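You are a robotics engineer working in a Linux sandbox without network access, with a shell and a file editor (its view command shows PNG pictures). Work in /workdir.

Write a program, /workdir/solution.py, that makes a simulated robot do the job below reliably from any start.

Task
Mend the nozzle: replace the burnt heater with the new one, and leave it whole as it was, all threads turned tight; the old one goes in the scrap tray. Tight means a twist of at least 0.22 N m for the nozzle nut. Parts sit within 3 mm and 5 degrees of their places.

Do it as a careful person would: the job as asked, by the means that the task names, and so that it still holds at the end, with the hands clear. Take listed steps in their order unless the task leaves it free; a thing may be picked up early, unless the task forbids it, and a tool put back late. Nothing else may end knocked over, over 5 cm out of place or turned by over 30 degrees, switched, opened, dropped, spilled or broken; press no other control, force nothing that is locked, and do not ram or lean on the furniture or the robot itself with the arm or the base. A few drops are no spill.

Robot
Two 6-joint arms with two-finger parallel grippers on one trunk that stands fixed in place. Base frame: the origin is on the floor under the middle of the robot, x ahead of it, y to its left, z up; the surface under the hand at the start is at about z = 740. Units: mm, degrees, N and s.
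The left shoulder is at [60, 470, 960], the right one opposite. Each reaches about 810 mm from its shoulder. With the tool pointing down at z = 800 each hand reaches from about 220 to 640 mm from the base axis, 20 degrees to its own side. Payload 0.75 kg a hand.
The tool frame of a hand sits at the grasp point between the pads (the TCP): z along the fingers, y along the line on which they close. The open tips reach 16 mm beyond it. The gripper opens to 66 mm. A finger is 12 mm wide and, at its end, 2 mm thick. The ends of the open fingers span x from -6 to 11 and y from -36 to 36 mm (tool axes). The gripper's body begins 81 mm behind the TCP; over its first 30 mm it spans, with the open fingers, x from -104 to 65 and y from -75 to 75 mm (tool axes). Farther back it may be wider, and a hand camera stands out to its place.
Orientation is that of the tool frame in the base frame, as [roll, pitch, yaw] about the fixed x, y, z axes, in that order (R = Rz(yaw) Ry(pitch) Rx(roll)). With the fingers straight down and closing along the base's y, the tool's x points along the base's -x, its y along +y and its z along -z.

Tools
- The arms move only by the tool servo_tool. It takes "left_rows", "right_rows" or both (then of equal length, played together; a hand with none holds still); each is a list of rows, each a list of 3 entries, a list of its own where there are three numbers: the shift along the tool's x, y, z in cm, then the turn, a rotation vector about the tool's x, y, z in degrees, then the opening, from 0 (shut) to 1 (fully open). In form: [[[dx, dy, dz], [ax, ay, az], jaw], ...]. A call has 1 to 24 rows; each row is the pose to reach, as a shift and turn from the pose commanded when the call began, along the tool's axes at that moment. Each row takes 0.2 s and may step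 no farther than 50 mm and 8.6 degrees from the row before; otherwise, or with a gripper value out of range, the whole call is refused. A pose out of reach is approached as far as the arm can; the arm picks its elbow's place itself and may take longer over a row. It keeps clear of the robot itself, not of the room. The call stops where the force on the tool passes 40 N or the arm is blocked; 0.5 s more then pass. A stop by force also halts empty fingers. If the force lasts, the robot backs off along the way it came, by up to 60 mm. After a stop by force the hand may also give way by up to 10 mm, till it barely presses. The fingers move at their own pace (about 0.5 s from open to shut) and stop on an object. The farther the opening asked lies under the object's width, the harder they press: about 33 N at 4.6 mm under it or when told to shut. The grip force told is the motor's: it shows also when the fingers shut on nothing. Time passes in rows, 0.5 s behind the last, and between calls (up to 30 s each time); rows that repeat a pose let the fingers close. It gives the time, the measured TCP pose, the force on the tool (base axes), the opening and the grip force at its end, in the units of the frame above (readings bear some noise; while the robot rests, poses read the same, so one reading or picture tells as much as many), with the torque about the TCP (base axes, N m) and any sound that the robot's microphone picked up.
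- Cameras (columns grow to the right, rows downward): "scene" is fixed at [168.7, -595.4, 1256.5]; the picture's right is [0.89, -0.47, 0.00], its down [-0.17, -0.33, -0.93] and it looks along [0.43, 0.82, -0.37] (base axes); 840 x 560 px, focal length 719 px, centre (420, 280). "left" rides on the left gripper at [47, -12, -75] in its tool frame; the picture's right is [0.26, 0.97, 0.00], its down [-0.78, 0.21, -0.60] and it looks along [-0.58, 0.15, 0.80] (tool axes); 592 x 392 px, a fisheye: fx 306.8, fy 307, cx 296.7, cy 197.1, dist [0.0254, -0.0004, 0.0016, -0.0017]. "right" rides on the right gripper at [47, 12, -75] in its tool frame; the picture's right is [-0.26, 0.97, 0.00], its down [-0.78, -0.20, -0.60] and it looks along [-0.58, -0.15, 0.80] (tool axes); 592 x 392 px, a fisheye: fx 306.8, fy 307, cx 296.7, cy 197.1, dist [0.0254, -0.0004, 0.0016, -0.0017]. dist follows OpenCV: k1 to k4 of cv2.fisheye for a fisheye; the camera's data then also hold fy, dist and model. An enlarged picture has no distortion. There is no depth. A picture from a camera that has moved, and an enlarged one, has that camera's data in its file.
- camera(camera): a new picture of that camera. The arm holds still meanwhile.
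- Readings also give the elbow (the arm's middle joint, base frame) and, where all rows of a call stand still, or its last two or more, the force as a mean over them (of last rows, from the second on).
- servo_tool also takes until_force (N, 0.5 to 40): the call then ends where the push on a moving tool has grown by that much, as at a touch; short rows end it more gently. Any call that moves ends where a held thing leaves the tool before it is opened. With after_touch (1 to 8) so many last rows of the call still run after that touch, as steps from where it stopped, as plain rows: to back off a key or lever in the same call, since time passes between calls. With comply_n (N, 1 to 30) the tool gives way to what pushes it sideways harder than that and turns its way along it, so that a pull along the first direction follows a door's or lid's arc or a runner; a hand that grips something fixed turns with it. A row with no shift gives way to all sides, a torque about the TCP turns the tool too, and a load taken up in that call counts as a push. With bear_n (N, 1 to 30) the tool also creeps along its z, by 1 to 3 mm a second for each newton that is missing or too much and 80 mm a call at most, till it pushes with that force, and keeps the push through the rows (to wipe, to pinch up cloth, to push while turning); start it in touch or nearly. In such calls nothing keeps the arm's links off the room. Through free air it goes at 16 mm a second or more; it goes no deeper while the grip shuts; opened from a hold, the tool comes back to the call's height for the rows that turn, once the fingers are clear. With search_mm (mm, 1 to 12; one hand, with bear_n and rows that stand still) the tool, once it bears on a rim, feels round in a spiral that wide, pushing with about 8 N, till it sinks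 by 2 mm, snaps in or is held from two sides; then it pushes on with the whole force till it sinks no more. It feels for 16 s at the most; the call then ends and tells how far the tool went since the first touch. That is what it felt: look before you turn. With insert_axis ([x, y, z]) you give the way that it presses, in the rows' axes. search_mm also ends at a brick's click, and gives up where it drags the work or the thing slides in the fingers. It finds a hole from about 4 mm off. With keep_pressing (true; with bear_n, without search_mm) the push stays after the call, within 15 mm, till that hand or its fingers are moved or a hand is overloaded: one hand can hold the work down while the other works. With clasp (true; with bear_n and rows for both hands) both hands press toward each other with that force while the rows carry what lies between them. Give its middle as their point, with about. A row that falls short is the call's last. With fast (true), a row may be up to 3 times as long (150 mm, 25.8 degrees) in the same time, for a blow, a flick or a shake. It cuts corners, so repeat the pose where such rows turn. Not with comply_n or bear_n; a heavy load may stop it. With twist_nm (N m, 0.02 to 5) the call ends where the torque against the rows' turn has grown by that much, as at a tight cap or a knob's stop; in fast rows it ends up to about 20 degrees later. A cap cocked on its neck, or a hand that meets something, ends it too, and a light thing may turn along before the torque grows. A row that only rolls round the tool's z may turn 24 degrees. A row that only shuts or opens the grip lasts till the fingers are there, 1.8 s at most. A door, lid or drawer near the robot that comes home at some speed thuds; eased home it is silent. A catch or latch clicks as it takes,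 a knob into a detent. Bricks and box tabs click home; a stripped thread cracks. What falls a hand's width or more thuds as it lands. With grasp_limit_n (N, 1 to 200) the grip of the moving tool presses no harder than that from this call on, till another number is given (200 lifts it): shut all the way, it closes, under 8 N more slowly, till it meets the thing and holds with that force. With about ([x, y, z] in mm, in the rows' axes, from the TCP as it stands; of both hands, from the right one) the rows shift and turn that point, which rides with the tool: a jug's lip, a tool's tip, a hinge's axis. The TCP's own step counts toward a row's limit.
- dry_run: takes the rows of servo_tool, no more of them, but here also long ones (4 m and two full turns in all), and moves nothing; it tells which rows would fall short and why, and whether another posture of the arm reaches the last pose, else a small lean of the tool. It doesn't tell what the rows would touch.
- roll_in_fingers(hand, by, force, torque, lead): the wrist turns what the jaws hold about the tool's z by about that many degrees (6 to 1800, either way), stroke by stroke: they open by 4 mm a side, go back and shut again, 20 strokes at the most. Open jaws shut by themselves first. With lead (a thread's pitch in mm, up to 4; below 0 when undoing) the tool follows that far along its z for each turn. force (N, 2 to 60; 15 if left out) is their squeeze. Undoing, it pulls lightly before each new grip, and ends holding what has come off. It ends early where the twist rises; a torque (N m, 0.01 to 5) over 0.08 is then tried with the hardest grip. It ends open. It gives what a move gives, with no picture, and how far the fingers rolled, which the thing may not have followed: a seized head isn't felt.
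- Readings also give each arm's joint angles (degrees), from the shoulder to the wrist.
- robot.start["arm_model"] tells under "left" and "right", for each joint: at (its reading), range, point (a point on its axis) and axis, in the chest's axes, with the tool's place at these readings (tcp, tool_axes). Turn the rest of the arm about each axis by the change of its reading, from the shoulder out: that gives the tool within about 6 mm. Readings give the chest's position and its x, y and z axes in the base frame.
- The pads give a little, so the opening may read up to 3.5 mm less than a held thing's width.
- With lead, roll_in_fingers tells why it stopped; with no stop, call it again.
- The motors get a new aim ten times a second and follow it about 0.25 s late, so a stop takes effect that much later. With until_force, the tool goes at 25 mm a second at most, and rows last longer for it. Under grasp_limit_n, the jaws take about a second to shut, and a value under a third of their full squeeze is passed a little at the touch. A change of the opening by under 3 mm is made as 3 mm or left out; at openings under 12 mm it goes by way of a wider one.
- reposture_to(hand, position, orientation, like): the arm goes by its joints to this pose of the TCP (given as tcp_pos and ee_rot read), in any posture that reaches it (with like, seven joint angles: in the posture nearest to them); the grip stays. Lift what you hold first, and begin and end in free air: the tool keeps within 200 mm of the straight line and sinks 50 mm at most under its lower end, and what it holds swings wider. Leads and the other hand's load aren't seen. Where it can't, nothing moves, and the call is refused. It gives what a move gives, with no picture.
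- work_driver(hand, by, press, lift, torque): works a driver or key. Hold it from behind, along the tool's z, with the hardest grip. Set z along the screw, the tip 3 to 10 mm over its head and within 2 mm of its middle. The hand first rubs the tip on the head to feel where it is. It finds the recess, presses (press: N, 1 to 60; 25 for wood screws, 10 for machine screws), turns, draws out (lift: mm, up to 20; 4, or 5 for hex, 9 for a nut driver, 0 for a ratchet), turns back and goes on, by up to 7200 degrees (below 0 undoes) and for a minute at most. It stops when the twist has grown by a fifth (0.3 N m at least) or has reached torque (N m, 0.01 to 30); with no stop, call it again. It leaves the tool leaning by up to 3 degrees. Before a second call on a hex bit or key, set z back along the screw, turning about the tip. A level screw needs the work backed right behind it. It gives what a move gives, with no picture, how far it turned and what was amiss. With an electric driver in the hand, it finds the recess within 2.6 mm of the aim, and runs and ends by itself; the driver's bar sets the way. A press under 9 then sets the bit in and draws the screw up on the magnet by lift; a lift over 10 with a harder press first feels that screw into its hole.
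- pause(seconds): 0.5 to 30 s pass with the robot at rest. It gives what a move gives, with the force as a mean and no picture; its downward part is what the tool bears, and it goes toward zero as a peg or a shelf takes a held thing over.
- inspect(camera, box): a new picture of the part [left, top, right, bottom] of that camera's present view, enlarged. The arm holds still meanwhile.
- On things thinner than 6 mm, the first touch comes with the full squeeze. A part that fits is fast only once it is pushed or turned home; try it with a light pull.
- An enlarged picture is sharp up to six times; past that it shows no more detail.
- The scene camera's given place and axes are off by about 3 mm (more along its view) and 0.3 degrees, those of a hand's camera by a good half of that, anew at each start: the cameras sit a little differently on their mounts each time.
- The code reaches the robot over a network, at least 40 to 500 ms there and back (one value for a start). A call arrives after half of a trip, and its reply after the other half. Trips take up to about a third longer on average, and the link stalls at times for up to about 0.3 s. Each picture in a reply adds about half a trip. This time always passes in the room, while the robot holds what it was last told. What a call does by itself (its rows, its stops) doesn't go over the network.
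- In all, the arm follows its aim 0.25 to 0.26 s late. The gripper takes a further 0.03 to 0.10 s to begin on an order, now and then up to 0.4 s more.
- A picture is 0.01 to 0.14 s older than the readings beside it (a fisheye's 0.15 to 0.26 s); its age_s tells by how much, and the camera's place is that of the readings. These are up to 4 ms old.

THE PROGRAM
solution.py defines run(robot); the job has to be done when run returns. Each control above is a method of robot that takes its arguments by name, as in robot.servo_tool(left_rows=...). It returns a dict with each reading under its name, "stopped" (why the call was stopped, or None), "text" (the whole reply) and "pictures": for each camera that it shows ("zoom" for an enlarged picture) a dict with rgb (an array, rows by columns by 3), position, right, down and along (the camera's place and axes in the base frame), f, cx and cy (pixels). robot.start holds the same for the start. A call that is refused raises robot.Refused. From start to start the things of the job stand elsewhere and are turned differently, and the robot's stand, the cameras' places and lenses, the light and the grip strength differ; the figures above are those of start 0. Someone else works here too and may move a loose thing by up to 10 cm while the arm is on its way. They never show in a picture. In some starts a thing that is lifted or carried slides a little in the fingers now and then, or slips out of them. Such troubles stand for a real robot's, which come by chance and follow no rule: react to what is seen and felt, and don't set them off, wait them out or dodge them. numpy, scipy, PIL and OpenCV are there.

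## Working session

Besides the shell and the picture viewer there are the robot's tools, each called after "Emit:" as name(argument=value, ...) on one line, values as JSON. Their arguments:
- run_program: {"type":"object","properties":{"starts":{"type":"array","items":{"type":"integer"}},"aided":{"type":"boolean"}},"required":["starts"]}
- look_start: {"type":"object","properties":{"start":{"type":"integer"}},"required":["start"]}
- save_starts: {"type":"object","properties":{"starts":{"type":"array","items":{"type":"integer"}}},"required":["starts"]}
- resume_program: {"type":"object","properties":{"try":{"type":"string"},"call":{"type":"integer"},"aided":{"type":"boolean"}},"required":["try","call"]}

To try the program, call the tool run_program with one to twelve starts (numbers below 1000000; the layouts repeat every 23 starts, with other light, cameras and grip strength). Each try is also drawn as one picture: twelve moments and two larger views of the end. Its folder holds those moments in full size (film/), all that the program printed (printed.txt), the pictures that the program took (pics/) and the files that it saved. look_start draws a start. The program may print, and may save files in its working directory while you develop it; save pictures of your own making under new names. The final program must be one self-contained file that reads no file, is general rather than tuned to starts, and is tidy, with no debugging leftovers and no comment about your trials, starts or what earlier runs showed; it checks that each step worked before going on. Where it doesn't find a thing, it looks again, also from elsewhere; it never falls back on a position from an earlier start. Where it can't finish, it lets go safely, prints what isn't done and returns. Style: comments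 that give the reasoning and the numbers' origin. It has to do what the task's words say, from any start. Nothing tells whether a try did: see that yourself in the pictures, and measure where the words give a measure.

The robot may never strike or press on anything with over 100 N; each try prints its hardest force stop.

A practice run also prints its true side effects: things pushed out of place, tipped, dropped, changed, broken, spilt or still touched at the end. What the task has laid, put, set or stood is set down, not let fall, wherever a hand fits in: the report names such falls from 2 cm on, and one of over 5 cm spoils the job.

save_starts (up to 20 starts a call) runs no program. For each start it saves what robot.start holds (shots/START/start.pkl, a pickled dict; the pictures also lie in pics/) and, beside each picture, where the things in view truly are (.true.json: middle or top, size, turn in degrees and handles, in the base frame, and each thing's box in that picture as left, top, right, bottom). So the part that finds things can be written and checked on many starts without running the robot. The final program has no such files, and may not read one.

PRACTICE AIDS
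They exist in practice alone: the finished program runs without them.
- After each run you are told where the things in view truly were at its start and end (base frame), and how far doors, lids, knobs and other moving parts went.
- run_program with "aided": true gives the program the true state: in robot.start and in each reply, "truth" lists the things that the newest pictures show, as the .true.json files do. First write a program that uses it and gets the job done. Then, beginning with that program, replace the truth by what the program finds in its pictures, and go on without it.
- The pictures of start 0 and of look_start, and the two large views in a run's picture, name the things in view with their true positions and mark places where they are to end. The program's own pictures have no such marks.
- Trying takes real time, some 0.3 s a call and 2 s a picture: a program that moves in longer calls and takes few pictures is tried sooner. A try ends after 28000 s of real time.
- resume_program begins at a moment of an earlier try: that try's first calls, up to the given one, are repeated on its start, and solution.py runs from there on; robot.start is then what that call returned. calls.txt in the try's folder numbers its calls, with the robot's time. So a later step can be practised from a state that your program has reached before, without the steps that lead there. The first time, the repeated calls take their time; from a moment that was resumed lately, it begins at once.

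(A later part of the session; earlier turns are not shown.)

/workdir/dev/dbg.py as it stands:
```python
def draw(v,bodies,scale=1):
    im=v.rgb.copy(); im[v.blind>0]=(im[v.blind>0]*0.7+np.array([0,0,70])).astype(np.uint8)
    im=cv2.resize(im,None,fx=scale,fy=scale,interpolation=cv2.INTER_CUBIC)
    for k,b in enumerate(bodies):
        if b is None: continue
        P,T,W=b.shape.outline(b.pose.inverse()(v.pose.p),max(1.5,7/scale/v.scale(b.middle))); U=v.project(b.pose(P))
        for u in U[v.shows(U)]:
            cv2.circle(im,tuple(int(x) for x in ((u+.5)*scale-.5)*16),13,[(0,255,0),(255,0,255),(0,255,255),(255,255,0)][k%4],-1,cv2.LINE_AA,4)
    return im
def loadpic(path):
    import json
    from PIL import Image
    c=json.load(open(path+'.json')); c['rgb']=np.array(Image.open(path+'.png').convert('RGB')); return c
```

```bash
cd /workdir; grep -v "corrected\|chart" runs/035_start274/log.txt | grep -v "fit f.* 0\.[012]" | cut -c1-165 | sed -n 8,110p
```

```text
[275s #23] fit f016 sight<examine nozzle nut 0.44 [495.29 254.24 715.41] axis [-0.87 57.16] share 1.00
[275s #23] fit f017 examine<search nozzle nut 0.35 [497.94 276.31 709.4 ] axis [  0.59 -57.28] share 1.00
[275s #24] fit f018 sight<search nozzle nut 0.46 [214.38 115.03 757.06] axis [-12.4   55.94] share 0.53
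[275s #25] fit f019 sight<examine nozzle nut 0.41 [214.01 114.46 755.8 ] axis [-11.83  56.06] share 0.53
[275s #26] fit f021 sight<search nozzle nut 0.33 [379.77 595.12 757.04] axis [-51.56  24.98] share 1.00
[275s #28] fit f024 sight<search nozzle nut 0.50 [723.04 202.97 757.12] axis [12.18 55.98] share 1.00
[275s #29] fit f025 sight<search nozzle nut 0.50 [722.93 203.08 757.23] axis [12.29 55.96] share 1.00
[275s #32] fit f028 sight<search nozzle nut 0.50 [722.81 203.15 757.11] axis [12.37 55.94] share 1.00
[275s #34] fit f030 sight<search nozzle nut 0.31 [486.02 159.55 757.08] axis [-57.29  -0.62] share 0.61
[323s #37]   follow stand_off<look_down 46 at [260.37 101.56 980.19] miss [-0.35 -0.24 -0.19] way [-1  1  1  1 -1  1] lag [-0.06 -0.16  0.03 -0.08 -0.02  0.05]
[323s #38] fit f033 sight<examine nozzle nut 0.52 [206.79 110.03 752.03] axis [-10.85  56.2 ] share 1.00
[323s #38] fit f034 examine<find nozzle nut 0.49 [204.41 134.6  761.72] axis [ 10.85 -56.2 ] share 1.00
[343s #41]   follow roll_out<bring 65 at [215.89 120.51 854.89] miss [-0.61 -1.54  0.14] way [ 1  1  1 -1 -1  1] lag [-0.03 -0.34  0.28 -0.21 -0.29 -0.03]
[343s #42] fit f035 sight<examine nozzle nut 0.53 [205.6  114.56 752.21] axis [-9.39 56.5 ] share 1.00
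[343s #42] fit f036 examine<confirm nozzle nut 0.56 [201.3  139.39 751.26] axis [ 10.41 -56.31] share 1.00
[343s #42] NOTE roll out [203.55 126.89 752.51] [-0.16  0.99  0.02] [194.83 125.44 783.51]
[353s #44]   follow settle<roll_out 13 at [194.52 125.92 794.19] miss [ 0.56  0.11 -0.68] way [-1  1  1 -1 -1  1] lag [ 0.03  0.01 -0.07 -0.31 -0.17  0.47]
[355s #45] TEXT ["left hand out of reach, approached as far as the arm can: row 5 (row 5: the arm would meet the robot's body; short by 7.0 mm and 0.0 degrees)"]
[358s #46]   follow roll_out<bring 7 at [213.28 129.8  852.69] miss [ 4.26 -1.05  6.74] way [ 1 -1 -1  1  1 -1] lag [-0.09 -3.09 -1.23  0.12  0.22 -0.18]
[360s #47] NOTE TROUBLE the left arm did not get there (left hand out of reach, approached as far as the arm can: row 5 (row 5: the arm would meet the robot's body; 
[377s #51]   follow stand_off<look_down 65 at [260.67 181.38 981.19] miss [-0.31 -0.61 -1.19] way [ 1 -1  1  1 -1  1] lag [-0.09 -1.86  0.19  0.3  -0.28 -0.  ]
[377s #53] fit f037 sight<search nozzle nut 0.52 [226.77 115.35 760.25] axis [-10.76  56.28] share 1.00
[377s #54] fit f038 sight<examine nozzle nut 0.55 [226.47 115.11 758.42] axis [-11.04  56.22] share 1.00
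[377s #54] fit f039 examine<search nozzle nut 0.48 [217.1  134.42 740.78] axis [ 13.18 -55.41] share 1.00
[377s #62] fit f047 sight<search nozzle nut 0.54 [227.14 115.36 760.02] axis [-11.22  56.19] share 0.97
[377s #63] fit f048 sight<examine nozzle nut 0.55 [227.19 115.35 759.92] axis [-11.29  56.17] share 1.00
[377s #63] fit f049 examine<search nozzle nut 0.47 [216.7  133.66 739.09] axis [ 14.07 -54.85] share 1.00
[410s #65]   follow stand_off<look_down 6 at [259.9  124.85 976.39] miss [ 0.88 -0.39  3.61] way [-1  1  1  1 -1 -1] lag [-0.06 -0.45 -0.29 -0.11  0.02  0.07]
[410s #66] fit f051 sight<examine nozzle nut 0.53 [226.78 113.74 760.49] axis [-10.95  56.23] share 1.00
[410s #66] fit f052 examine<find nozzle nut 0.51 [221.88 138.38 760.65] axis [ 11.06 -56.21] share 1.00
[430s #69]   follow roll_out<bring 65 at [223.14 122.4  848.19] miss [-0.1  -2.13  0.99] way [ 1  1  1 -1 -1  1] lag [-0.15 -0.28 -0.01 -0.12  0.05  0.25]
[430s #70] fit f053 sight<examine nozzle nut 0.50 [222.84 117.93 753.69] axis [-9.63 56.45] share 1.00
[430s #70] fit f054 examine<confirm nozzle nut 0.51 [218.72 142.95 751.97] axis [ 10.11 -56.38] share 1.00
[430s #70] NOTE roll out [220.73 130.24 754.06] [-0.17  0.99  0.03] [198.01 126.37 770.06]
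[440s #72]   follow settle<roll_out 14 at [200.48 125.72 781.09] miss [-1.52 -2.07 -1.03] way [-1  1  1 -1 -1  1] lag [-0.3  -0.16  0.36 -0.3  -0.33  0.2 ]
[442s #73]   follow settle<roll_out 4 at [198.4  126.12 780.89] miss [-0.88 -0.96 -1.51] way [-1  1  1 -1 -1  1] lag [-0.26  0.09  0.01  0.01 -0.06  0.09]
[447s #74]   follow roll_out<bring 19 at [246.45 132.76 766.39] miss [-1.35  1.73 -1.33] way [ 1  1 -1  1  1  1] lag [ 0.36 -0.08 -0.68  0.18  0.24  0.26]
[450s #75]   follow roll_out<bring 7 at [266.14 131.43 840.09] miss [-1.58  0.52 -1.23] way [ 1 -1 -1  1  1 -1] lag [ 0.2  -2.44 -0.5   0.14  0.14 -0.17]
[468s #79]   follow stand_off<look_down 66 at [261.3   89.57 980.89] miss [-1.07 -0.92 -0.89] way [-1  1 -1  1 -1  1] lag [-0.23 -0.4  -0.32  0.12 -0.37  0.12]
[488s #91]   follow stand_off<look_down 8 at [259.51 198.16 978.09] miss [-0.16  0.73  1.91] way [ 1  1  1  1 -1  1] lag [ 0.34 -0.41  0.03 -0.06 -0.11  0.11]
[488s #99] fit f071 sight<search nozzle nut 0.56 [276.61 122.86 758.69] axis [-9.87 56.44] share 1.00
[488s #100] fit f072 sight<examine nozzle nut 0.58 [276.66 122.8  758.43] axis [-10.13  56.39] share 1.00
[488s #100] fit f073 examine<search nozzle nut 0.39 [272.45 149.22 763.26] axis [ 10.  -56.4] share 1.00
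[518s #105]   follow stand_off<look_down 40 at [ 232.13  165.65 1039.79] miss [-0.26  0.06  0.21] way [-1  1 -1 -1  1 -1] lag [-0.04 -0.28 -0.66 -0.11  0.12 -0.3 ]
[518s #106] fit f077 sight<examine nozzle nut 0.55 [280.46 123.38 757.05] axis [-10.87  56.25] share 1.00
[518s #106] fit f078 examine<find nozzle nut 0.47 [274.63 148.77 761.44] axis [ 11.11 -56.21] share 1.00
[528s #109]   follow rest<use 10 at [ 201.69  206.67 1079.19] miss [ 1.07 -1.31  0.91] way [-1 -1  1  1 -1  0] lag [-0.28 -1.33 -0.42 -0.    0.16 -0.12]
[533s #111]   follow stand_off<view_nozzle 15 at [331.9 -49.1 955.1] miss [-0.97  1.43 -0.1 ] way [-1  1  1 -1 -1  0] lag [ 0.12 -0.55  0.71 -0.25 -0.86  0.49]
[533s #112] fit f079 sight<calibrate nozzle 0.69 [487.15 188.17 723.66] axis [1.32 1.91] share 1.00
[533s #113] fit f080 sight<calibrate nozzle 0.60 [487.56 188.97 723.59] axis [1.27 1.85] share 1.00
[555s #118]   follow rest<use 11 at [ 201.81 -205.2  1080.76] miss [-0.28  0.7  -0.66] way [ 1 -1  1  1 -1 -1] lag [ 0.35 -1.68  0.21 -0.03 -0.24 -0.05]
[572s #127] NOTE bring nozzle nut left tilt 110.00 from [278.08 135.65 757.26] [-0.19  0.98  0.02] to [362.98 204.79 757.05] [0. 1. 0.]
[589s #130]   follow take<take 59 at [297.75 106.8  836.49] miss [-0.33  0.17 -1.1 ] way [-1  1  1 -1 -1 -1] lag [-0.11 -0.19 -0.04  0.04 -0.13 -0.35]
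[589s #131] fit f081 sight<examine nozzle nut 0.57 [274.33 123.87 754.9 ] axis [-9.58 56.49] share 1.00
[589s #131] fit f082 examine<confirm nozzle nut 0.55 [270.2  148.56 755.13] axis [  9.7  -56.47] share 1.00
[594s #132]   follow take<take 3 at [287.57 117.01 812.59] miss [ 0.29 -2.08 -0.32] way [-1 -1  1  1 -1  0] lag [-0.39 -2.27 -0.4   0.08  0.27 -0.17]
[594s #133] fit f083 sight<examine nozzle nut 0.63 [274.25 123.91 755.28] axis [-9.25 56.54] share 1.00
[594s #133] fit f084 examine<confirm nozzle nut 0.59 [270.37 148.54 755.57] axis [  9.2  -56.55] share 1.00
[601s #134]   follow settle<take 11 at [275.49 130.92 766.39] miss [-1.29 -0.24 -1.86] way [-1  1  1  1 -1  0] lag [-0.16 -0.27  0.37  0.14 -0.47 -0.06]
[603s #135]   follow settle<take 4 at [275.28 131.71 763.29] miss [-0.93 -0.58  0.  ] way [-1  1 -1  1 -1  0] lag [-0.1  -0.45 -0.46 -0.08 -0.34  0.13]
[607s #137]   follow lift<take 5 at [275.88 130.71 785.09] miss [ 0.53 -0.1   1.5 ] way [ 0 -1  1  0  1  0] lag [-0.17 -2.75  0.08  0.09  0.24 -0.04]
[609s #138]   follow lift<take 3 at [275.88 130.81 806.69] miss [ 0.61 -0.15  0.9 ] way [ 1 -1 -1 -1  1  0] lag [ 0.09 -2.63 -0.86  0.02  0.25 -0.18]
[609s #139] fit f085 fit_load<measure_load nozzle nut 0.65 [275.56 124.14 799.67] axis [-9.73 56.46] share 0.87
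[609s #139]   held [-11.64   0.76  11.86] axis [-70.33   0.05] was [-9.81  0.84 12.41] [-69.92  -0.22] opening 32.80
[616s #140]   follow stand<bring 14 at [365.28 196.89 818.39] miss [-1.18  0.89  0.67] way [ 1  1  1  1 -1 -1] lag [ 0.14 -0.6   0.5   0.27 -0.34 -0.37]
[616s #141] fit f086 fit_load<measure_load nozzle nut 0.66 [363.58 190.48 811.41] axis [ 0.43 57.29] share 0.87
[616s #141]   held [-11.6    0.71  11.86] axis [-70.41  -0.33] was [-11.64   0.76  11.86] [-70.33   0.05] opening 32.80
[622s #142]   follow stand<bring 7 at [364.88 197.19 777.29] miss [-0.68  1.    0.79] way [ 1  1  1  1 -1 -1] lag [ 0.22 -0.56  0.35  0.2  -0.32 -0.25]
[624s #143]   follow press<<genexpr> 6 at [363.77 199.89 763.09] miss [ 1.94 -0.28 -5.01] way [ 1  1  1  1 -1 -1] lag [ 0.17  0.33 -0.19  0.02 -1.01 -0.2 ]
[630s #146]   follow let_go<stand 7 at [375.24 173.33 832.09] miss [-0.61 -1.36  1.79] way [-1 -1 -1 -1  1  1] lag [-0.23 -2.96 -0.39 -0.16  0.03  0.11]
[632s #148] fit f087 sight<examine nozzle nut 0.59 [356.73 193.25 757.35] axis [-0.64 57.29] share 1.00
[632s #148] fit f088 examine<confirm nozzle nut 0.58 [356.62 218.11 757.69] axis [  0.7  -57.29] share 1.00
[653s #153]   follow rest<use 10 at [ 202.78  205.27 1080.69] miss [-0.68 -1.63 -0.59] way [-1 -1  1  1 -1  0] lag [-0.35 -1.67  0.21  0.   -0.14 -0.05]
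[668s #159]   follow rest<use 11 at [ 201.   -205.91 1080.96] miss [ 0.72  0.36 -0.86] way [ 1 -1  1  1 -1 -1] lag [ 0.29 -1.36 -0.07 -0.03 -0.08  0.24]
[677s #164] NOTE bring nozzle nut left tilt 42.00 from [356.59 205.75 757.31] [-0.01  1.   -0.  ] to [362.98 304.79 752.5 ] [0. 0. 1.]
[688s #166]   follow take<take 37 at [357.15 273.75 814.39] miss [-0.03 -2.28 -0.41] way [ 1  1  1 -1 -1  1] lag [-0.2   0.02  0.14 -0.45 -0.2   0.26]
[688s #167] fit f089 sight<examine nozzle nut 0.74 [334.35 187.55 754.06] axis [ 1.01 57.28] share 1.00
[688s #167] fit f090 examine<confirm nozzle nut 0.46 [334.76 212.57 753.47] axis [ -0.9  -57.28] share 1.00
[692s #168]   follow take<take 4 at [336.43 252.49 793.29] miss [ 0.95 -2.84  1.05] way [-1  1  1 -1 -1  1] lag [-0.58 -0.16 -0.04 -0.11 -0.07 -0.39]
[692s #169] fit f091 sight<examine nozzle nut 0.71 [334.42 186.97 753.88] axis [ 1.57 57.27] share 1.00
[692s #169] fit f092 examine<confirm nozzle nut 0.53 [335.1  212.05 753.42] axis [ -1.63 -57.27] share 1.00
[700s #170]   follow settle<take 11 at [336.34 209.43 760.59] miss [-1.19 -0.65 -0.39] way [-1  1 -1 -1 -1  1] lag [ 0.05  0.12 -0.61 -0.26  0.31  0.54]
[702s #171]   follow settle<take 4 at [335.64 210.23 758.19] miss [-0.52 -0.96  1.76] way [ 1  1 -1 -1  1  1] lag [ 0.08 -0.38 -0.48 -0.29  0.38  0.08]
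[704s #172]   follow settle<take 5 at [334.46 208.14 758.99] miss [-1.13  1.2   1.76] way [-1  1 -1 -1  1  1] lag [ 0.16 -0.5  -0.59  0.55  0.19 -0.67]
[706s #173]   follow settle<take 1 at [336.95 207.73 759.49] miss [-2.09  0.17 -0.5 ] way [ 1  0 -1  1  1  0] lag [ 0.38 -0.49 -0.62  0.55  0.43 -0.36]
[708s #174]   follow settle<take 5 at [336.04 210.23 760.59] miss [-0.98 -1.1   0.51] way [ 1  1 -1 -1  1  1] lag [ 0.02 -0.25 -0.64  0.25  0.16 -0.58]
[712s #176]   follow lift<take 5 at [335.44 211.13 781.29] miss [1.35 0.17 3.2 ] way [ 0 -1  1  1 -1 -1] lag [ 0.01 -2.03  0.05  0.01  0.17 -0.23]
[714s #177]   follow lift<take 3 at [335.63 212.62 802.49] miss [ 2.23 -1.06  3.  ] way [ 1 -1  1  1  1 -1] lag [-0.07 -1.95  0.21 -1.12  0.34  0.72]
[714s #178] fit f093 fit_load<measure_load nozzle nut 0.84 [335.7  189.65 795.17] axis [ 2.42 57.24] share 0.83
[714s #178]   held [3.94 0.68 6.6 ] axis [42.38  0.35] was [ 3.81 -1.03  6.35] [41.88 -0.03] opening 33.10
[730s #181]   follow stand<bring 51 at [371.84 307.54 817.79] miss [-1.21 -1.45  0.42] way [ 1  1  1 -1 -1  1] lag [ 0.09 -0.36  0.34 -0.32 -0.1   0.35]
[730s #182] fit f094 fit_load<measure_load nozzle nut 0.84 [365.25 305.23 795.32] axis [ 0.3  -0.62] share 0.82
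[730s #182]   held [4.19 0.52 6.02] axis [41.98 -0.12] was [3.94 0.68 6.6 ] [42.38  0.35] opening 33.10
[735s #183]   follow stand<bring 7 at [372.24 307.34 776.39] miss [-1.93 -1.52  0.29] way [ 1  1 -1 -1 -1  1] lag [ 0.06 -0.21 -0.61 -0.22  0.2   0.1 ]
[737s #184]   follow press<<genexpr> 6 at [371.34 307.35 758.49] miss [-1.14 -1.1  -1.81] way [-1  1 -1 -1 -1  1] lag [-0.15  0.14 -0.8  -0.2  -0.01  0.36]
[739s #185]   follow press<<genexpr> 3 at [372.04 306.95 757.79] miss [-1.94 -1.07 -7.11] way [-1  1 -1 -1 -1  1] lag [-0.1   0.79 -0.78 -0.29 -0.66  0.36]
[745s #188]   follow let_go<stand 7 at [419.95 325.63 814.09] miss [-1.1   0.13  0.05] way [ 1 -1 -1  1  1 -1] lag [ 0.22 -2.6  -0.62  0.02  0.34 -0.31]
[747s #190] fit f095 sight<examine nozzle nut 0.70 [366.27 304.9  736.1 ] axis [ 0.42 -0.78] share 1.00
[747s #190] fit f096 examine<confirm nozzle nut 0.43 [365.87 304.44 760.64] axis [0.56 1.02] share 1.00
[760s #192]   follow rest<run 40 at [ 201.    205.97 1080.19] miss [ 0.78 -0.36 -0.09] way [-1 -1  1  1 -1  1] lag [-0.04 -1.54 -0.02 -0.09 -0.26  0.32]
[760s #192] END
```

```bash
cd /workdir; ls; wc -l src/*; cat dev/build.sh; cat dev/res.py dev/e19.py; ls runs | tail -30
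```

```text
__pycache__
dev
pics
runs
shots
solution.py
src
start0
  306 src/a_geometry.py
  352 src/b_vision.py
  282 src/c_arm.py
  410 src/d_job.py
  577 src/e_steps.py
 1927 total
#!/bin/bash
cd /workdir
if [ "$1" = final ]; then cat src/[a-z]_*.py | sed '/^\s*note(/d' > solution.py
else { cat src/[a-z]_*.py; echo; echo; sed '/^def loadpic/,$d' dev/dbg.py; cat dev/hooks.py; } > solution.py; fi
python3 -m py_compile solution.py && wc -l solution.py


class _Resumed:
    def __init__(s, robot):
        s._r = robot
        pics = {c: robot.camera(camera=c)['pictures'][c] for c in ('scene', 'left', 'right')}
        model = {'left': {'point': [0, [60, 470, 0]]}, 'right': {'point': [0, [60, -470, 0]]}}
        s.start = {'chest position': [0, 0, 960], 'arm_model': model, **robot.start, **robot.pause(seconds=0.5), 'pictures': pics}
    def __getattr__(s, k): return getattr(s._r, k)
def _survey(self):
    self.arm = self.arms[0]; self.rest()
    self.base = Pose([490, 200, TABLE])
    for shape in (TRAY, NEW_HEATER):
        self.loose.update({shape: seen for seen in self.search(self.scene, shape)[:1] if is_upright(seen)})
    for shape in LOST: self.stack.pop(shape)
    self.use(self.arm); self.last_place[LOST[-1]] = np.array([370, 200, 900.])
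    if NUT in LOST[:-1]: self.last_place[NUT] = np.array([295, 234, 750.]); self.locate(NUT)
Job.survey = _survey
Job.unscrew = lambda self: None
_steps = Job.steps
Job.steps = lambda self: _steps(self)[:2 + len(LOST)]
def run(robot):
    _run(_Spy(_Resumed(robot))); log('END')
030_start250
030_start251
030_start252
031_start249
032_start260
032_start261
032_start262
032_start263
032_start264
032_start265
032_start266
032_start267
032_start268
032_start269
032_start270
032_start271
033_start272
033_start273
033_start274
033_start275
033_start276
033_start277
033_start278
033_start279
033_start280
033_start281
033_start282
033_start283
034_start274
035_start274
```

```bash
cd /workdir; cat src/e_steps.py | sed -n 1,420p
```

```text
# ---------------------------------------------------------------- moving the parts

GRIP_HEIGHT = {NUT: 21.0, COVER: 43.0, NEW_HEATER: 40.0, OLD_HEATER: 40.0}  # the tips reach 17 mm lower
APPROACH = 75.0  # from this far back along the fingers the camera sees all of a part
OVER_TIP = TIP_TOP + 14
NEAR_DECK = DECK_FRONT + 15  # the robot stops a hand that leans by 15 degrees 2 mm farther in
CLEARANCE = 10.0
MARGINS = (CLEARANCE, 2.0, -9.0)  # where there is no such room, the fingers may come closer, at last even touch
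# Heights of its foot at which a part meets a wider step of the nozzle.  The cover's second one
# is where its narrow top, 64 mm over its foot, meets the thread.
NARROWS = {NEW_HEATER: (THREAD_TOP, POST_TOP), COVER: (RING_TOP + NEW_HEATER.height, THREAD_TOP - 64),
           NUT: (COLLAR_TOP, THREAD_TOP)}
# Offsets (outward, sideways) for tries at such a step.  Pressing drives the hand outward, so inward comes first.
PECKS = ((-0.2, 0), (-0.9, 0), (-0.2, 1), (-0.2, -1), (0.8, 0), (-1.8, 0), (-1, 1.6), (-1, -1.6), (1, 1.4), (1, -1.4))


def backed(tool, distance=APPROACH):
    return tool.shifted(-distance * tool.axis)


def across(heading):
    """The level line on which the fingers close when the hand faces a compass heading."""
    return turn(Z, heading) @ Y


def tool_for(body, held, line):
    """The tool pose that puts a held part at a body's place, with the fingers closing about along a line."""
    axis = body.pose.axis
    level = swing(held.pose.axis, axis)
    now, wanted = np.cross(level @ Y, axis), np.cross(line, axis)
    level = turn(axis, np.degrees(np.arctan2(np.cross(now, wanted) @ axis, now @ wanted))) @ level
    return Pose(body.pose.p - level @ held.pose.p, level)


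def gripped(shape, tilt):
    """A standing part in the tool frame, as a hand that leans by `tilt` takes it."""
    return Body(shape, Pose(GRIP_HEIGHT[shape] * Z, hand_turn(0, tilt)).inverse())


def grips(body, steepest):
    """Ways to take a part, the best first.

    The gripper's body lets the hand lean by about 50 degrees near the table.  So a grip at about
    45 degrees to a part's axis can set a lying one up or lay an upturned one down, and a grip
    across the axis can turn a lying one round.  These grips use the fingers' ends, to clear the table.
    """
    shape = body.shape
    tilts = [*range(POST_TILT, steepest + 1, 10)] + [0, -15] * (steepest > POST_TILT)
    from_top = [gripped(shape, tilt) for tilt in tilts if body.pose.axis[2] > 0.4]
    if is_upright(body):
        return from_top
    tilts = (-42, 50, 90, -90, 70, -70, 110, -110) * bool(body.pose.axis[2] > -0.7) + (-132, 140, 130)
    tools = [Pose(shape.height * (0.5 + 0.15 * np.cos(np.radians(tilt))) * Z, hand_turn(0, tilt)) for tilt in tilts]
    return from_top + [Body(shape, backed(tool, 10).inverse()) for tool in tools]


def way_out(body):
    """The direction in which a lying part rolls away from the deck."""
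    return across(bearing(body.pose.axis)) * -np.sign(body.pose.axis[1])


def open_for(shape):
    """An opening that leaves 11 mm a side: room for the soft arm to stray while it comes down."""
    return 2 * shape.radius + 22


Carry = collections.namedtuple("Carry", "arm body grip line goal")


class Handling(Bench):
    """Taking, carrying and putting down the round parts."""

    # Planning

    def yard(self, arm):
        """Where an arm puts parts down meanwhile: a hand's width short of the nozzle, and within easy reach."""
        short = max(150, spread(self.base.p, arm.shoulder) - 520)
        return self.base.p - short * turn(Z, arm.heading(self.base.p)) @ X

    def is_in_tray(self, body):
        tray = self.loose.get(TRAY)
        return bool(tray) and (np.abs(tray.pose.inverse()(body.middle)[:2]) < TRAY.solids[0].half - 10).all()

    def rise(self, body):
        """How far a part goes straight up from its place before it is free."""
        return TABLE + OVER_TIP - body.pose.p[2] if self.is_on_post(body) else 45

    def has_room(self, tool, body, margin):
        """Whether the hand keeps clear; the fingers may enter what the part stands on or in."""
        fingers, hand = tool(np.concatenate(finger_hulls(open_for(body.shape)))), tool(HAND_HULL)
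        for other in self.obstacles([body.shape]):
            own = (other.shape is TRAY and self.is_in_tray(body)
                   or other.shape.name == "nozzle" and self.is_on_post(body))
            if other.distance(hand).min() < max(margin, 2) or (not own and other.distance(fingers).min() < margin):
                return False
        under_part = body.points()[:, 2].min() - fingers[:, 2].min()
        return hand[:, 2].min() > TABLE + max(margin, 2) and under_part < 4.5 - margin / 2

    def line_for(self, arm, body, held, margin):
        """A line for the fingers to close on with which the hand can come, hold the part here and lift it; or None."""
        axis = body.pose.axis
        if abs(axis[2]) < 0.7:
            slopes_of_line = (0, 10, -10, 20, -20)  # more would have the lower finger on the table
            lines = [turn(axis, a) @ across(bearing(axis) + half) for a in slopes_of_line for half in (0, 180)]
        else:
            turns = (0, 15, -15, 30, -30, 50, -50, 75, -75, 100, -100, 130, -130)
            lines = [across(arm.heading(body.middle) + a) for a in turns[:5 if self.is_on_post(body) else None]]
        for line in lines:
            tool = tool_for(body, held, line)
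            poses = (tool, tool.shifted(self.rise(body) * Z), backed(tool))
            if not arm.shuns(tool) and all(arm.reaches(pose, max(0, margin - 2)) and self.has_room(pose, body, margin)
                                           for pose in poses):
                return line
        return None

    def plan(self, body, goals, margin=CLEARANCE, suits=lambda goal: True):
        """One carry to the first goal that suits and allows it, with the best grip; or None."""
        if not goals or (self.is_on_post(goals[0]) and not is_upright(body)):
            return None
        ends = [body, body.flipped()] if body.shape in HEATERS and not is_upright(body) else [body]
        if self.is_on_post(goals[0]):
            arms, steepest = [self.nearest_arm(self.base.p)], POST_TILT
        else:
            arms, steepest = sorted(self.arms, key=lambda arm: arm is not self.arm), 35 if self.is_on_post(body) else 55
        for grip in grips(body, steepest):
            for arm, start in itertools.product(arms, ends):
                line = self.line_for(arm, start, grip, margin)
                for goal in [] if line is None else goals:
                    if self.line_for(arm, goal, grip, CLEARANCE) is not None and suits(goal):
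                        return Carry(arm, start, grip, line, goal)
        return None

    def next_carry(self, body, goals):
        """A carry to a goal, or else to a place and posture from which the goals are nearer."""
        if not is_upright(body):  # setting it up takes steep grips, which bring the gripper's body down low
            self.chart_table(self.nearest_arm(body.middle))
        direct = self.plan(body, goals)
        if direct:
            return direct
        shape, between_arms = body.shape, self.base.p * [1, 0.3, 1] - 130 * X
        spots = [spot for middle in (self.yard(self.nearest_arm(self.base.p)), between_arms)
                 for spot in self.spots(shape, middle)[:40]]
        stood = [standing(shape, spot) for spot in spots]
        laid = [lying(shape, spot, a) for spot in spots[::4] for a in range(0, 360, 30) if not is_upright(body)]
        leads_to_goal = functools.cache(lambda place: self.plan(place, goals))
        leads_to_standing = functools.cache(lambda place: self.plan(place, stood[::4], CLEARANCE, leads_to_goal))
        for margin in MARGINS:
            carry = (self.plan(body, goals, margin) or self.plan(body, stood, margin, leads_to_goal)
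                     or self.plan(body, laid, margin, leads_to_standing))
            if carry:
                return carry
        self.loose.pop(shape, None)  # the fit may have misled, so it is looked for again
        raise Trouble(f"the {shape.name} is out of reach")

    # Doing

    def confirm(self, body, slack):
        """A loose thing as the hand's camera shows it now."""
        self.loose.pop(body.shape, None)
        seen, support = self.examine(self.arm.view, body, slack)
        if not (is_sure(seen, support) if body.shape.round else support > LIKELY):
            raise Trouble(f"the {body.shape.name} is not where it was")
        self.loose[body.shape], self.last_place[body.shape] = seen, seen.middle
        if seen.pose.axis @ body.pose.axis < 0.9:
            raise Trouble(f"the {body.shape.name} lies another way round")
        return seen

    def take(self, body, grip, line):
        arm, shape = self.arm, body.shape
        arm.jaw = 1.0
        self.travel(backed(tool_for(body, grip, line)))
        if self.is_on_post(body):
            self.calibrate()
        else:  # it may have been moved, so the last look comes just before the fingers pass its top
            body = self.confirm(body, 30)
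            arm.jaw = open_for(shape) / FULL_OPENING
            arm.move(backed(tool_for(body, grip, line), 52))
            body = self.confirm(body, 8)
        arm.settle(tool_for(body, grip, line), 1.2)
        self.stack.pop(shape, None)
        self.loose.pop(shape, None)
        arm.held = Body(shape, arm.pose.inverse() @ body.pose)
        arm.set_jaw(0, grasp_limit_n=200)
        if not arm.holds():
            raise Trouble(f"the fingers closed to {arm.opening:.0f} mm and missed the {shape.name}")
        self.lift(self.rise(body))

    def roll_out(self, body):
        """Roll a lying part away from the deck, next to which the robot lets no finger get behind it.

        The shut fingertips come down on its back, bear on it with some 4 N and go outward.
        """
        def on_back(part):
            out = way_out(part)
            tool = Pose(part.middle - (part.shape.radius + 6) * out + 16 * Z, hand_turn(0, -15))
            tool = tool.shifted(max(0, NEAR_DECK - arm.as_read(tool).p[0]) / out[0] * out)
            flank = line_points(*tool([[-3, 0, 17], [-12, 0, -45]]), 1)[0]
            return tool.shifted(next(z for z in itertools.count() if part.distance(flank + z * Z).min() > 0) * Z)

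        self.use(self.nearest_arm(body.middle))
        arm = self.arm
        arm.jaw = 1.0
        self.travel(backed(on_back(body)))
        body = self.confirm(body, 30)
        note("roll out", body.middle, body.pose.axis, on_back(body).p)
        del self.loose[body.shape]
        arm.set_jaw(0)
        try:
            arm.settle(on_back(body).shifted(10 * Z), 1.5)
            arm.move(*(on_back(body).shifted(way * way_out(body) - 5 * Z) for way in (0, 50)), pace=6)
        finally:
            arm.move(backed(arm.pose))
            arm.set_jaw(FULL_OPENING)

    def lift(self, rise):
        """Go straight up, a short way first, so that a part that is still fast isn't tugged at.

        With a free part the hand stays up to 9 mm under its aim; held fast, it gives by a quarter of the way.
        """
        arm, start, load = self.arm, self.arm.pose, self.arm.load()
        arm.move(start.shifted(24 * Z), pace=8)
        if self.is_on_post(load) and arm.pose.p[2] < start.p[2] + 11:
            self.let_go()
            raise Stuck(f"the {load.shape.name} does not come up")
        arm.move(start.shifted(max(rise, 24) * Z), pace=14)
        self.measure_load()
        if self.is_on_post(arm.load()) and self.rise(arm.load()) > 8:  # it slid and is still round the tip
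            arm.move(arm.pose.shifted(self.rise(arm.load()) * Z), pace=14)

    def let_go(self):
        """Open without a jerk and back off along the fingers; returns the part where it was left."""
        arm = self.arm
        arm.relax()
        left, arm.held = arm.load(), None
        self.last_place[left.shape] = left.middle
        arm.set_jaw(open_for(left.shape) - 4)
        arm.move(backed(arm.pose))
        arm.set_jaw(FULL_OPENING)
        return left

    def aim_at(self, goal):
        for margin in MARGINS:
            line = self.line_for(self.arm, goal, self.arm.held, margin)
            if line is not None:
                return line
        raise Trouble(f"as the {goal.shape.name} sits in the fingers, the hand can't bring it there")

    def stand(self, place):
        """Set the held part down by touch: it rests when the hand stays 4 mm over its aim.

        The last look is from 55 mm up, over the tray's wall.
        """
        arm, line, into_tray = self.arm, self.aim_at(place), self.is_in_tray(place)
        self.travel(tool_for(place.shifted(55 * Z), arm.held, line))
        self.measure_load()
        if into_tray:
            tray = self.loose[TRAY]
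            place = place.shifted((self.confirm(tray, 25).middle - tray.middle) * [1, 1, 0])
        tool = tool_for(place, arm.held, line)
        arm.move(tool.shifted(45 * Z), tool.shifted(14 * Z), pace=10)
        if arm.pose.p[2] > tool.p[2] + 24:
            raise Trouble(f"something is in the way of the {place.shape.name}")
        if not any(arm.press(tool, depth) > 4 - depth for depth in (6, 12, 18, 24)):
            raise Trouble(f"the {place.shape.name} did not meet the table")
        self.confirm(place.shifted(self.let_go().middle - place.middle), 20)
        if into_tray:
            self.confirm(self.loose[TRAY], 25)

    def thread_on(self, seat):
        """Lower the held part over the post, with a fresh aim before each narrow place."""
        arm, shape, line = self.arm, seat.shape, self.aim_at(seat)

        def at(height, offset=(0, 0)):
            aside = offset[0] * np.cross(line, Z) + offset[1] * line
            return tool_for(self.on_post(shape, height).shifted(aside), arm.held, line)

        if arm.held.distance(5 * Z[None])[0] > 0:  # under 11 mm of the fingers' length is left on it
            raise Trouble(f"the {shape.name} has slid to the fingers' ends")
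        self.travel(at(OVER_TIP + 4))
        self.measure_load()
        self.calibrate()
        arm.settle(at(TIP_TOP + 3), 1.5)
        for level in NARROWS[shape]:
            for offset in PECKS:
                if abs(arm.load().pose.p[2] - TABLE - level - 5) > 3:
                    arm.move(at(level + 5), pace=8)
                self.measure_load()
                self.calibrate(close=True)
                arm.settle(at(level + 4, offset), 0.6)
                short = arm.press(at(level, offset), 9)
                note("peck", shape.name, level, offset, short, arm.load().pose.p - self.base.p)
                if short < -3:  # it has sunk past the step
                    break
            else:
                raise Trouble(f"the {shape.name} does not go over the post")
        if arm.pose.p[2] > at(SEAT[shape] + 16).p[2]:
            arm.move(at(SEAT[shape] + 10), pace=10)
        for depth in (7, 14):  # 6 N, then 11 N
            short = arm.press(at(SEAT[shape]), depth)
            note("seat", short)
            if short < 2.5:
                break
        self.let_go()
        self.calibrate()
        self.find_on_post(shape, SEAT[shape] - 6, SEAT[shape] + 24)

    def parking(self, shape):
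        return [standing(shape, spot) for spot in self.spots(shape, self.yard(self.arm))[:15]]

    def set_aside(self, uprights):
        """Set the held part down at one of these places, standing or lying as its seat in the fingers allows."""
        arm, shape = self.arm, self.arm.held.shape
        self.measure_load()
        places = [place for upright in uprights
                  for place in [upright] + [lying(shape, upright.middle, a) for a in range(0, 360, 45)]]
        for margin, place in itertools.product(MARGINS, places):
            if self.line_for(arm, place, arm.held, margin) is not None:
                return self.stand(place)
        raise Trouble(f"the hand can't set the {shape.name} down as it holds it")

    def lower_by_touch(self, spot):
        """Lower the held part, however it hangs, till it or the fingers meet the table."""
        tool = Pose(spot, hand_turn(self.arm.heading(spot), POST_TILT))
        self.travel(tool.shifted(120 * Z))
        for height in range(100, 11, -8):  # from the cover held by its very end down to the bare fingers
            if self.arm.press(tool.shifted(height * Z), 0) > 7:
                return

    def recover(self):
        """Get the hand empty: after a mishap it may still hold a part, or have lost it."""
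        arm = self.arm
        if arm.holds():
            arm.relax()
            arm.move(arm.pose.shifted(max(0, self.rise(arm.load())) * Z), pace=10)
            places = self.parking(arm.held.shape)
            if not places:
                raise Trouble(f"there is no place to set the {arm.held.shape.name} down")
            with another_try():
                self.set_aside(places)
            if arm.holds():
                self.lower_by_touch(places[0].pose.p)
        if arm.held:
            self.let_go()

    def bring(self, shape, places, arrived):
        """Carry a part, in as many stages as it takes, till it is seen to have arrived at one of its places."""
        for _ in range(20):
            with another_try():
                self.recover()
                self.clutter = Clutter()  # a lost part may have been taken for some
                body = self.locate(shape)
                if arrived(body):
                    return
                if is_by_deck(body.middle) and abs(body.pose.axis[1]) > 0.55:
                    self.roll_out(body)
                    continue
                carry = self.next_carry(body, places(shape))
                note("bring", shape.name, carry.arm.side, "tilt", angle_between(carry.grip.pose.axis, -Z), "from", body.middle, body.pose.axis, "to", carry.goal.middle, carry.goal.pose.axis)
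                self.use(carry.arm)
                self.take(carry.body, carry.grip, carry.line)
                if self.is_on_post(carry.goal):
                    self.thread_on(carry.goal)
                else:
                    self.stand(carry.goal)
        raise Trouble(f"the {shape.name} could not be brought to its place")


# ---------------------------------------------------------------- the job

STROKE = 150.0  # the wrist rolls between minus and plus this
LEAD = PITCH * 2 * STROKE / 360
TURNING_HEIGHT = 23.0  # over the nut's foot; the tips then stay 6 mm clear of the wider cover
# The wrist reads up to 0.08 N m with nothing to turn, which must not count toward the task's 0.22.
# The aim is nearly twice the task's figure; the fingers slip before they could do much more.
ENOUGH_TWIST, AIMED_TWIST = 0.22 + 0.08, 0.46


class Job(Handling):
    nut_shift = np.zeros(3)  # where the fingers feel the nut, against where the camera shows it

    def survey(self):
        for self.arm in sorted(self.arms, key=lambda arm: abs(arm.pose.p[1])):
            self.rest()
        self.base = self.find_nozzle()
        for shape in (TRAY, NEW_HEATER):
            self.loose.update({shape: seen for seen in self.search(self.scene, shape)[:1] if is_upright(seen)})
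        self.use(self.nearest_arm(self.base.p))
        # The arm knows its place better than the scene camera does, so the map is moved to suit it.
        shift = (self.arm.reading.p - self.arm.pose.p) * [1, 1, 0]
        self.base, self.scene_error = self.base.shifted(shift), Pose(shift)
        self.loose = {shape: body.shifted(shift) for shape, body in self.loose.items()}
        self.arm.correct(Pose(shift))
        for shape in (TRAY, NEW_HEATER):  # nothing is taken apart unless these are at hand
            self.last_place[shape] = self.locate(shape).middle

    def nut_tool(self, height):
        grip = Body(NUT, Pose(TURNING_HEIGHT * Z, DOWN).inverse())
        return tool_for(self.on_post(NUT, height).shifted(self.nut_shift), grip, across(self.arm.heading(self.base.p)))

    def feel_nut(self):
        """The shut fingers have drawn the soft arm to the nut's middle along their line; aim there from now on."""
        pose = self.arm.pose
        line = pose.R @ Y * [1, 1, 0]
        self.nut_shift = np.clip(self.nut_shift + 0.8 * line * (line @ (pose.p - self.base.p - self.nut_shift)), -6, 6)

    def nut_is_on(self):
        self.locate(NUT)
        return NUT in self.stack

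    def nut_height(self):
        """Look at the nut from just above it; the hand is then ready to come down on it."""
        self.use(self.nearest_arm(self.base.p))
        self.arm.jaw = 1.0
        self.travel(self.nut_tool(NUT_SEAT + 45))
        for _ in range(2):  # the nut is part of the yardstick, so a surprise asks for a second look
            supposed = self.stack[NUT]
            self.calibrate()
            if not self.find_on_post(NUT, NUT_SEAT - 4, NUT_FREE + 10):
```

```bash
cd /workdir; cat src/e_steps.py | sed -n 420,580p
```

```text
            if not self.find_on_post(NUT, NUT_SEAT - 4, NUT_FREE + 10):
                raise Trouble("the nut does not show on the nozzle")
            if abs(self.stack[NUT] - supposed) < 1:
                break
        return self.stack[NUT]

    def wind_to(self, angle):
        self.arm.set_jaw(2 * NUT.radius + 14)
        self.arm.roll(angle - self.arm.joints(self.arm.command)[5])

    def grip_nut(self, height, angle):
        """Centre the hand on the nut with the wrist at this angle, and shut it."""
        arm, tool, self.stack[NUT] = self.arm, self.nut_tool(height), height
        self.wind_to(angle)
        arm.settle(tool @ Pose(np.zeros(3), turn(Z, angle - arm.aim(tool)[5])), 1.0)
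        arm.set_jaw(0, grasp_limit_n=200)
        note("grip", arm.pose.p - self.base.p, arm.opening, self.nut_shift)
        if abs(arm.opening - (2 * NUT.radius - 1)) > 2.5:
            raise Trouble(f"the fingers closed to {arm.opening:.0f} mm, not on the nut")
        self.feel_nut()

    @contextlib.contextmanager
    def round_nut(self, height):
        """Have the fingers round the nut, and take them off it again whatever happens."""
        try:
            self.arm.settle(self.nut_tool(height + 6), 1.5)
            self.calibrate(close=True)
            yield
        finally:
            self.arm.relax()
            self.wind_to(0)
            self.arm.move(self.nut_tool(NUT_SEAT + 45))

    def undo(self, height):
        """Turn the nut back by what is left of the thread, and by a turn more."""
        with self.round_nut(height):
            for stroke in range(max(2, round((NUT_FREE + PITCH - height) / LEAD + 0.25))):
                self.grip_nut(min(height + stroke * LEAD, NUT_FREE), STROKE)
                stopped = self.arm.roll(-2 * STROKE, -LEAD)
                if stopped:
                    raise Trouble(f"the nut does not turn freely ({stopped})")
                self.feel_nut()
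                note("stroke", stroke, self.arm.pose.p - self.base.p, self.arm.opening, self.arm.twist)

    def unscrew(self):
        """Undo the nut till it is seen to have come up by the thread's length."""
        for _ in range(6):
            with another_try():
                if not self.nut_is_on():
                    return
                height = self.nut_height()
                if height > NUT_FREE - 1.5:
                    return
                self.undo(height)
        raise Trouble("the nut did not come undone")

    def take(self, body, grip, line):
        """A nut that falls back on the thread can catch in it again; then it is undone for the next try."""
        try:
            super().take(body, grip, line)
        except Stuck:
            if body.shape is NUT and self.nut_is_on():
                self.undo(self.nut_height())
            raise

    def tighten(self):
        """Turn on in small steps; the greatest twist that the nut has borne.

        The twist grows by about 0.02 N m a degree and scatters by 0.03, so two readings are averaged.
        """
        arm, most = self.arm, 0.0
        for _ in range(20):
            before = arm.twist
            arm.roll(1.5)
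            note("tighten", arm.twist, arm.joints(arm.reading)[5], arm.joints(arm.command)[5], arm.pose.p - self.base.p, arm.opening)
            most = max(most, -(before + arm.twist) / 2)
            if most > AIMED_TWIST:
                break
        return most

    def run_down(self, height):
        """Screw the nut on till it resists and tighten it, anew if the fingers slip; the twist reached."""
        arm, twists = self.arm, []
        for stroke in range(10):
            self.grip_nut(max(height - stroke * LEAD, NUT_SEAT), -STROKE)
            # 0.14 N m is clear of the wrist's friction, and at 40 degrees a second it stops soon after.
            # The last 30 degrees of the stroke are kept for tightening.
            stopped = arm.roll(2 * STROKE - 30, LEAD, pace=8, twist_nm=0.14)
            self.feel_nut()
            note("stroke", stroke, arm.pose.p - self.base.p, arm.opening, arm.twist, arm.joints(arm.reading)[5], stopped)
            if stopped or -arm.twist > 0.15:
                twists.append(self.tighten())
                if twists[-1] > AIMED_TWIST or sum(twist > ENOUGH_TWIST for twist in twists) == 3:
                    break
        return max(twists, default=0.0)

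    def screw(self):
        """Tighten the nut, and see that it is down on the cover and not just jammed."""
        twist = 0.0
        for _ in range(6):
            with another_try():
                self.fit(NUT)
                height = self.nut_height()
                if height < NUT_SEAT + 1.5 and twist > ENOUGH_TWIST:
                    return
                with self.round_nut(height):
                    twist = self.run_down(height)
        raise Trouble("the nut did not get tight")

    def check_tip(self):
        """The parts were only passed over the tip; see that its cone still stands out of the nut."""
        view, cone = self.arm.view(self.nozzle.points(), 6), self.base(circle_points(2, TIP_TOP - 7, 1)[0])
        if view.pick(view.colour_map("copper"), view.project(cone)).mean() < 0.5:
            raise Trouble("the copper tip does not show in the nut")

    def take_off(self, shape):
        self.bring(shape, self.parking, lambda body: is_upright(body) and not self.is_on_post(body))

    def scrap(self):
        def places(shape):
            tray = self.locate(TRAY).pose
            offsets = sorted(grid(1, 1, 16 * X, 32 * Y), key=np.linalg.norm)  # the open fingers still clear the walls
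            return [standing(shape, tray(offset)).shifted(TRAY_FLOOR * Z) for offset in offsets]

        self.bring(OLD_HEATER, places, lambda body: self.locate(TRAY) and self.is_in_tray(body))

    def fit(self, shape):
        """Put a part on the post; it has to show within 2.5 mm of its seat, where the task allows 3."""
        self.bring(shape, lambda _: [self.on_post(shape, SEAT[shape])],
                   lambda _: self.stack.get(shape, np.inf) < SEAT[shape] + 2.5)

    def steps(self):
        return [("find the things", self.survey),
                ("unscrew the nut", self.unscrew),
                ("take the nut off", lambda: self.take_off(NUT)),
                ("take the cover off", lambda: self.take_off(COVER)),
                ("put the burnt heater in the tray", self.scrap),
                ("fit the new heater", lambda: self.fit(NEW_HEATER)),
                ("fit the cover", lambda: self.fit(COVER)),
                ("put the nut on", lambda: self.fit(NUT)),
                ("tighten the nut", self.screw),
                ("have the tip in its seat", self.check_tip)]


def run(robot):
    job = Job(robot)
    steps = job.steps()
    try:
        while steps:
            steps[0][1]()
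            steps.pop(0)
        print("Done: the heater is replaced and the nut is tight.")
    except (Trouble, robot.Refused) as trouble:
        print(f"Stopped, since {trouble}. Not done: {'; '.join(name for name, _ in steps)}.")
    for _ in range(4):  # whatever happened, a held part is set down and the hand drawn clear
        with another_try():
            job.recover()
            return job.rest()
```

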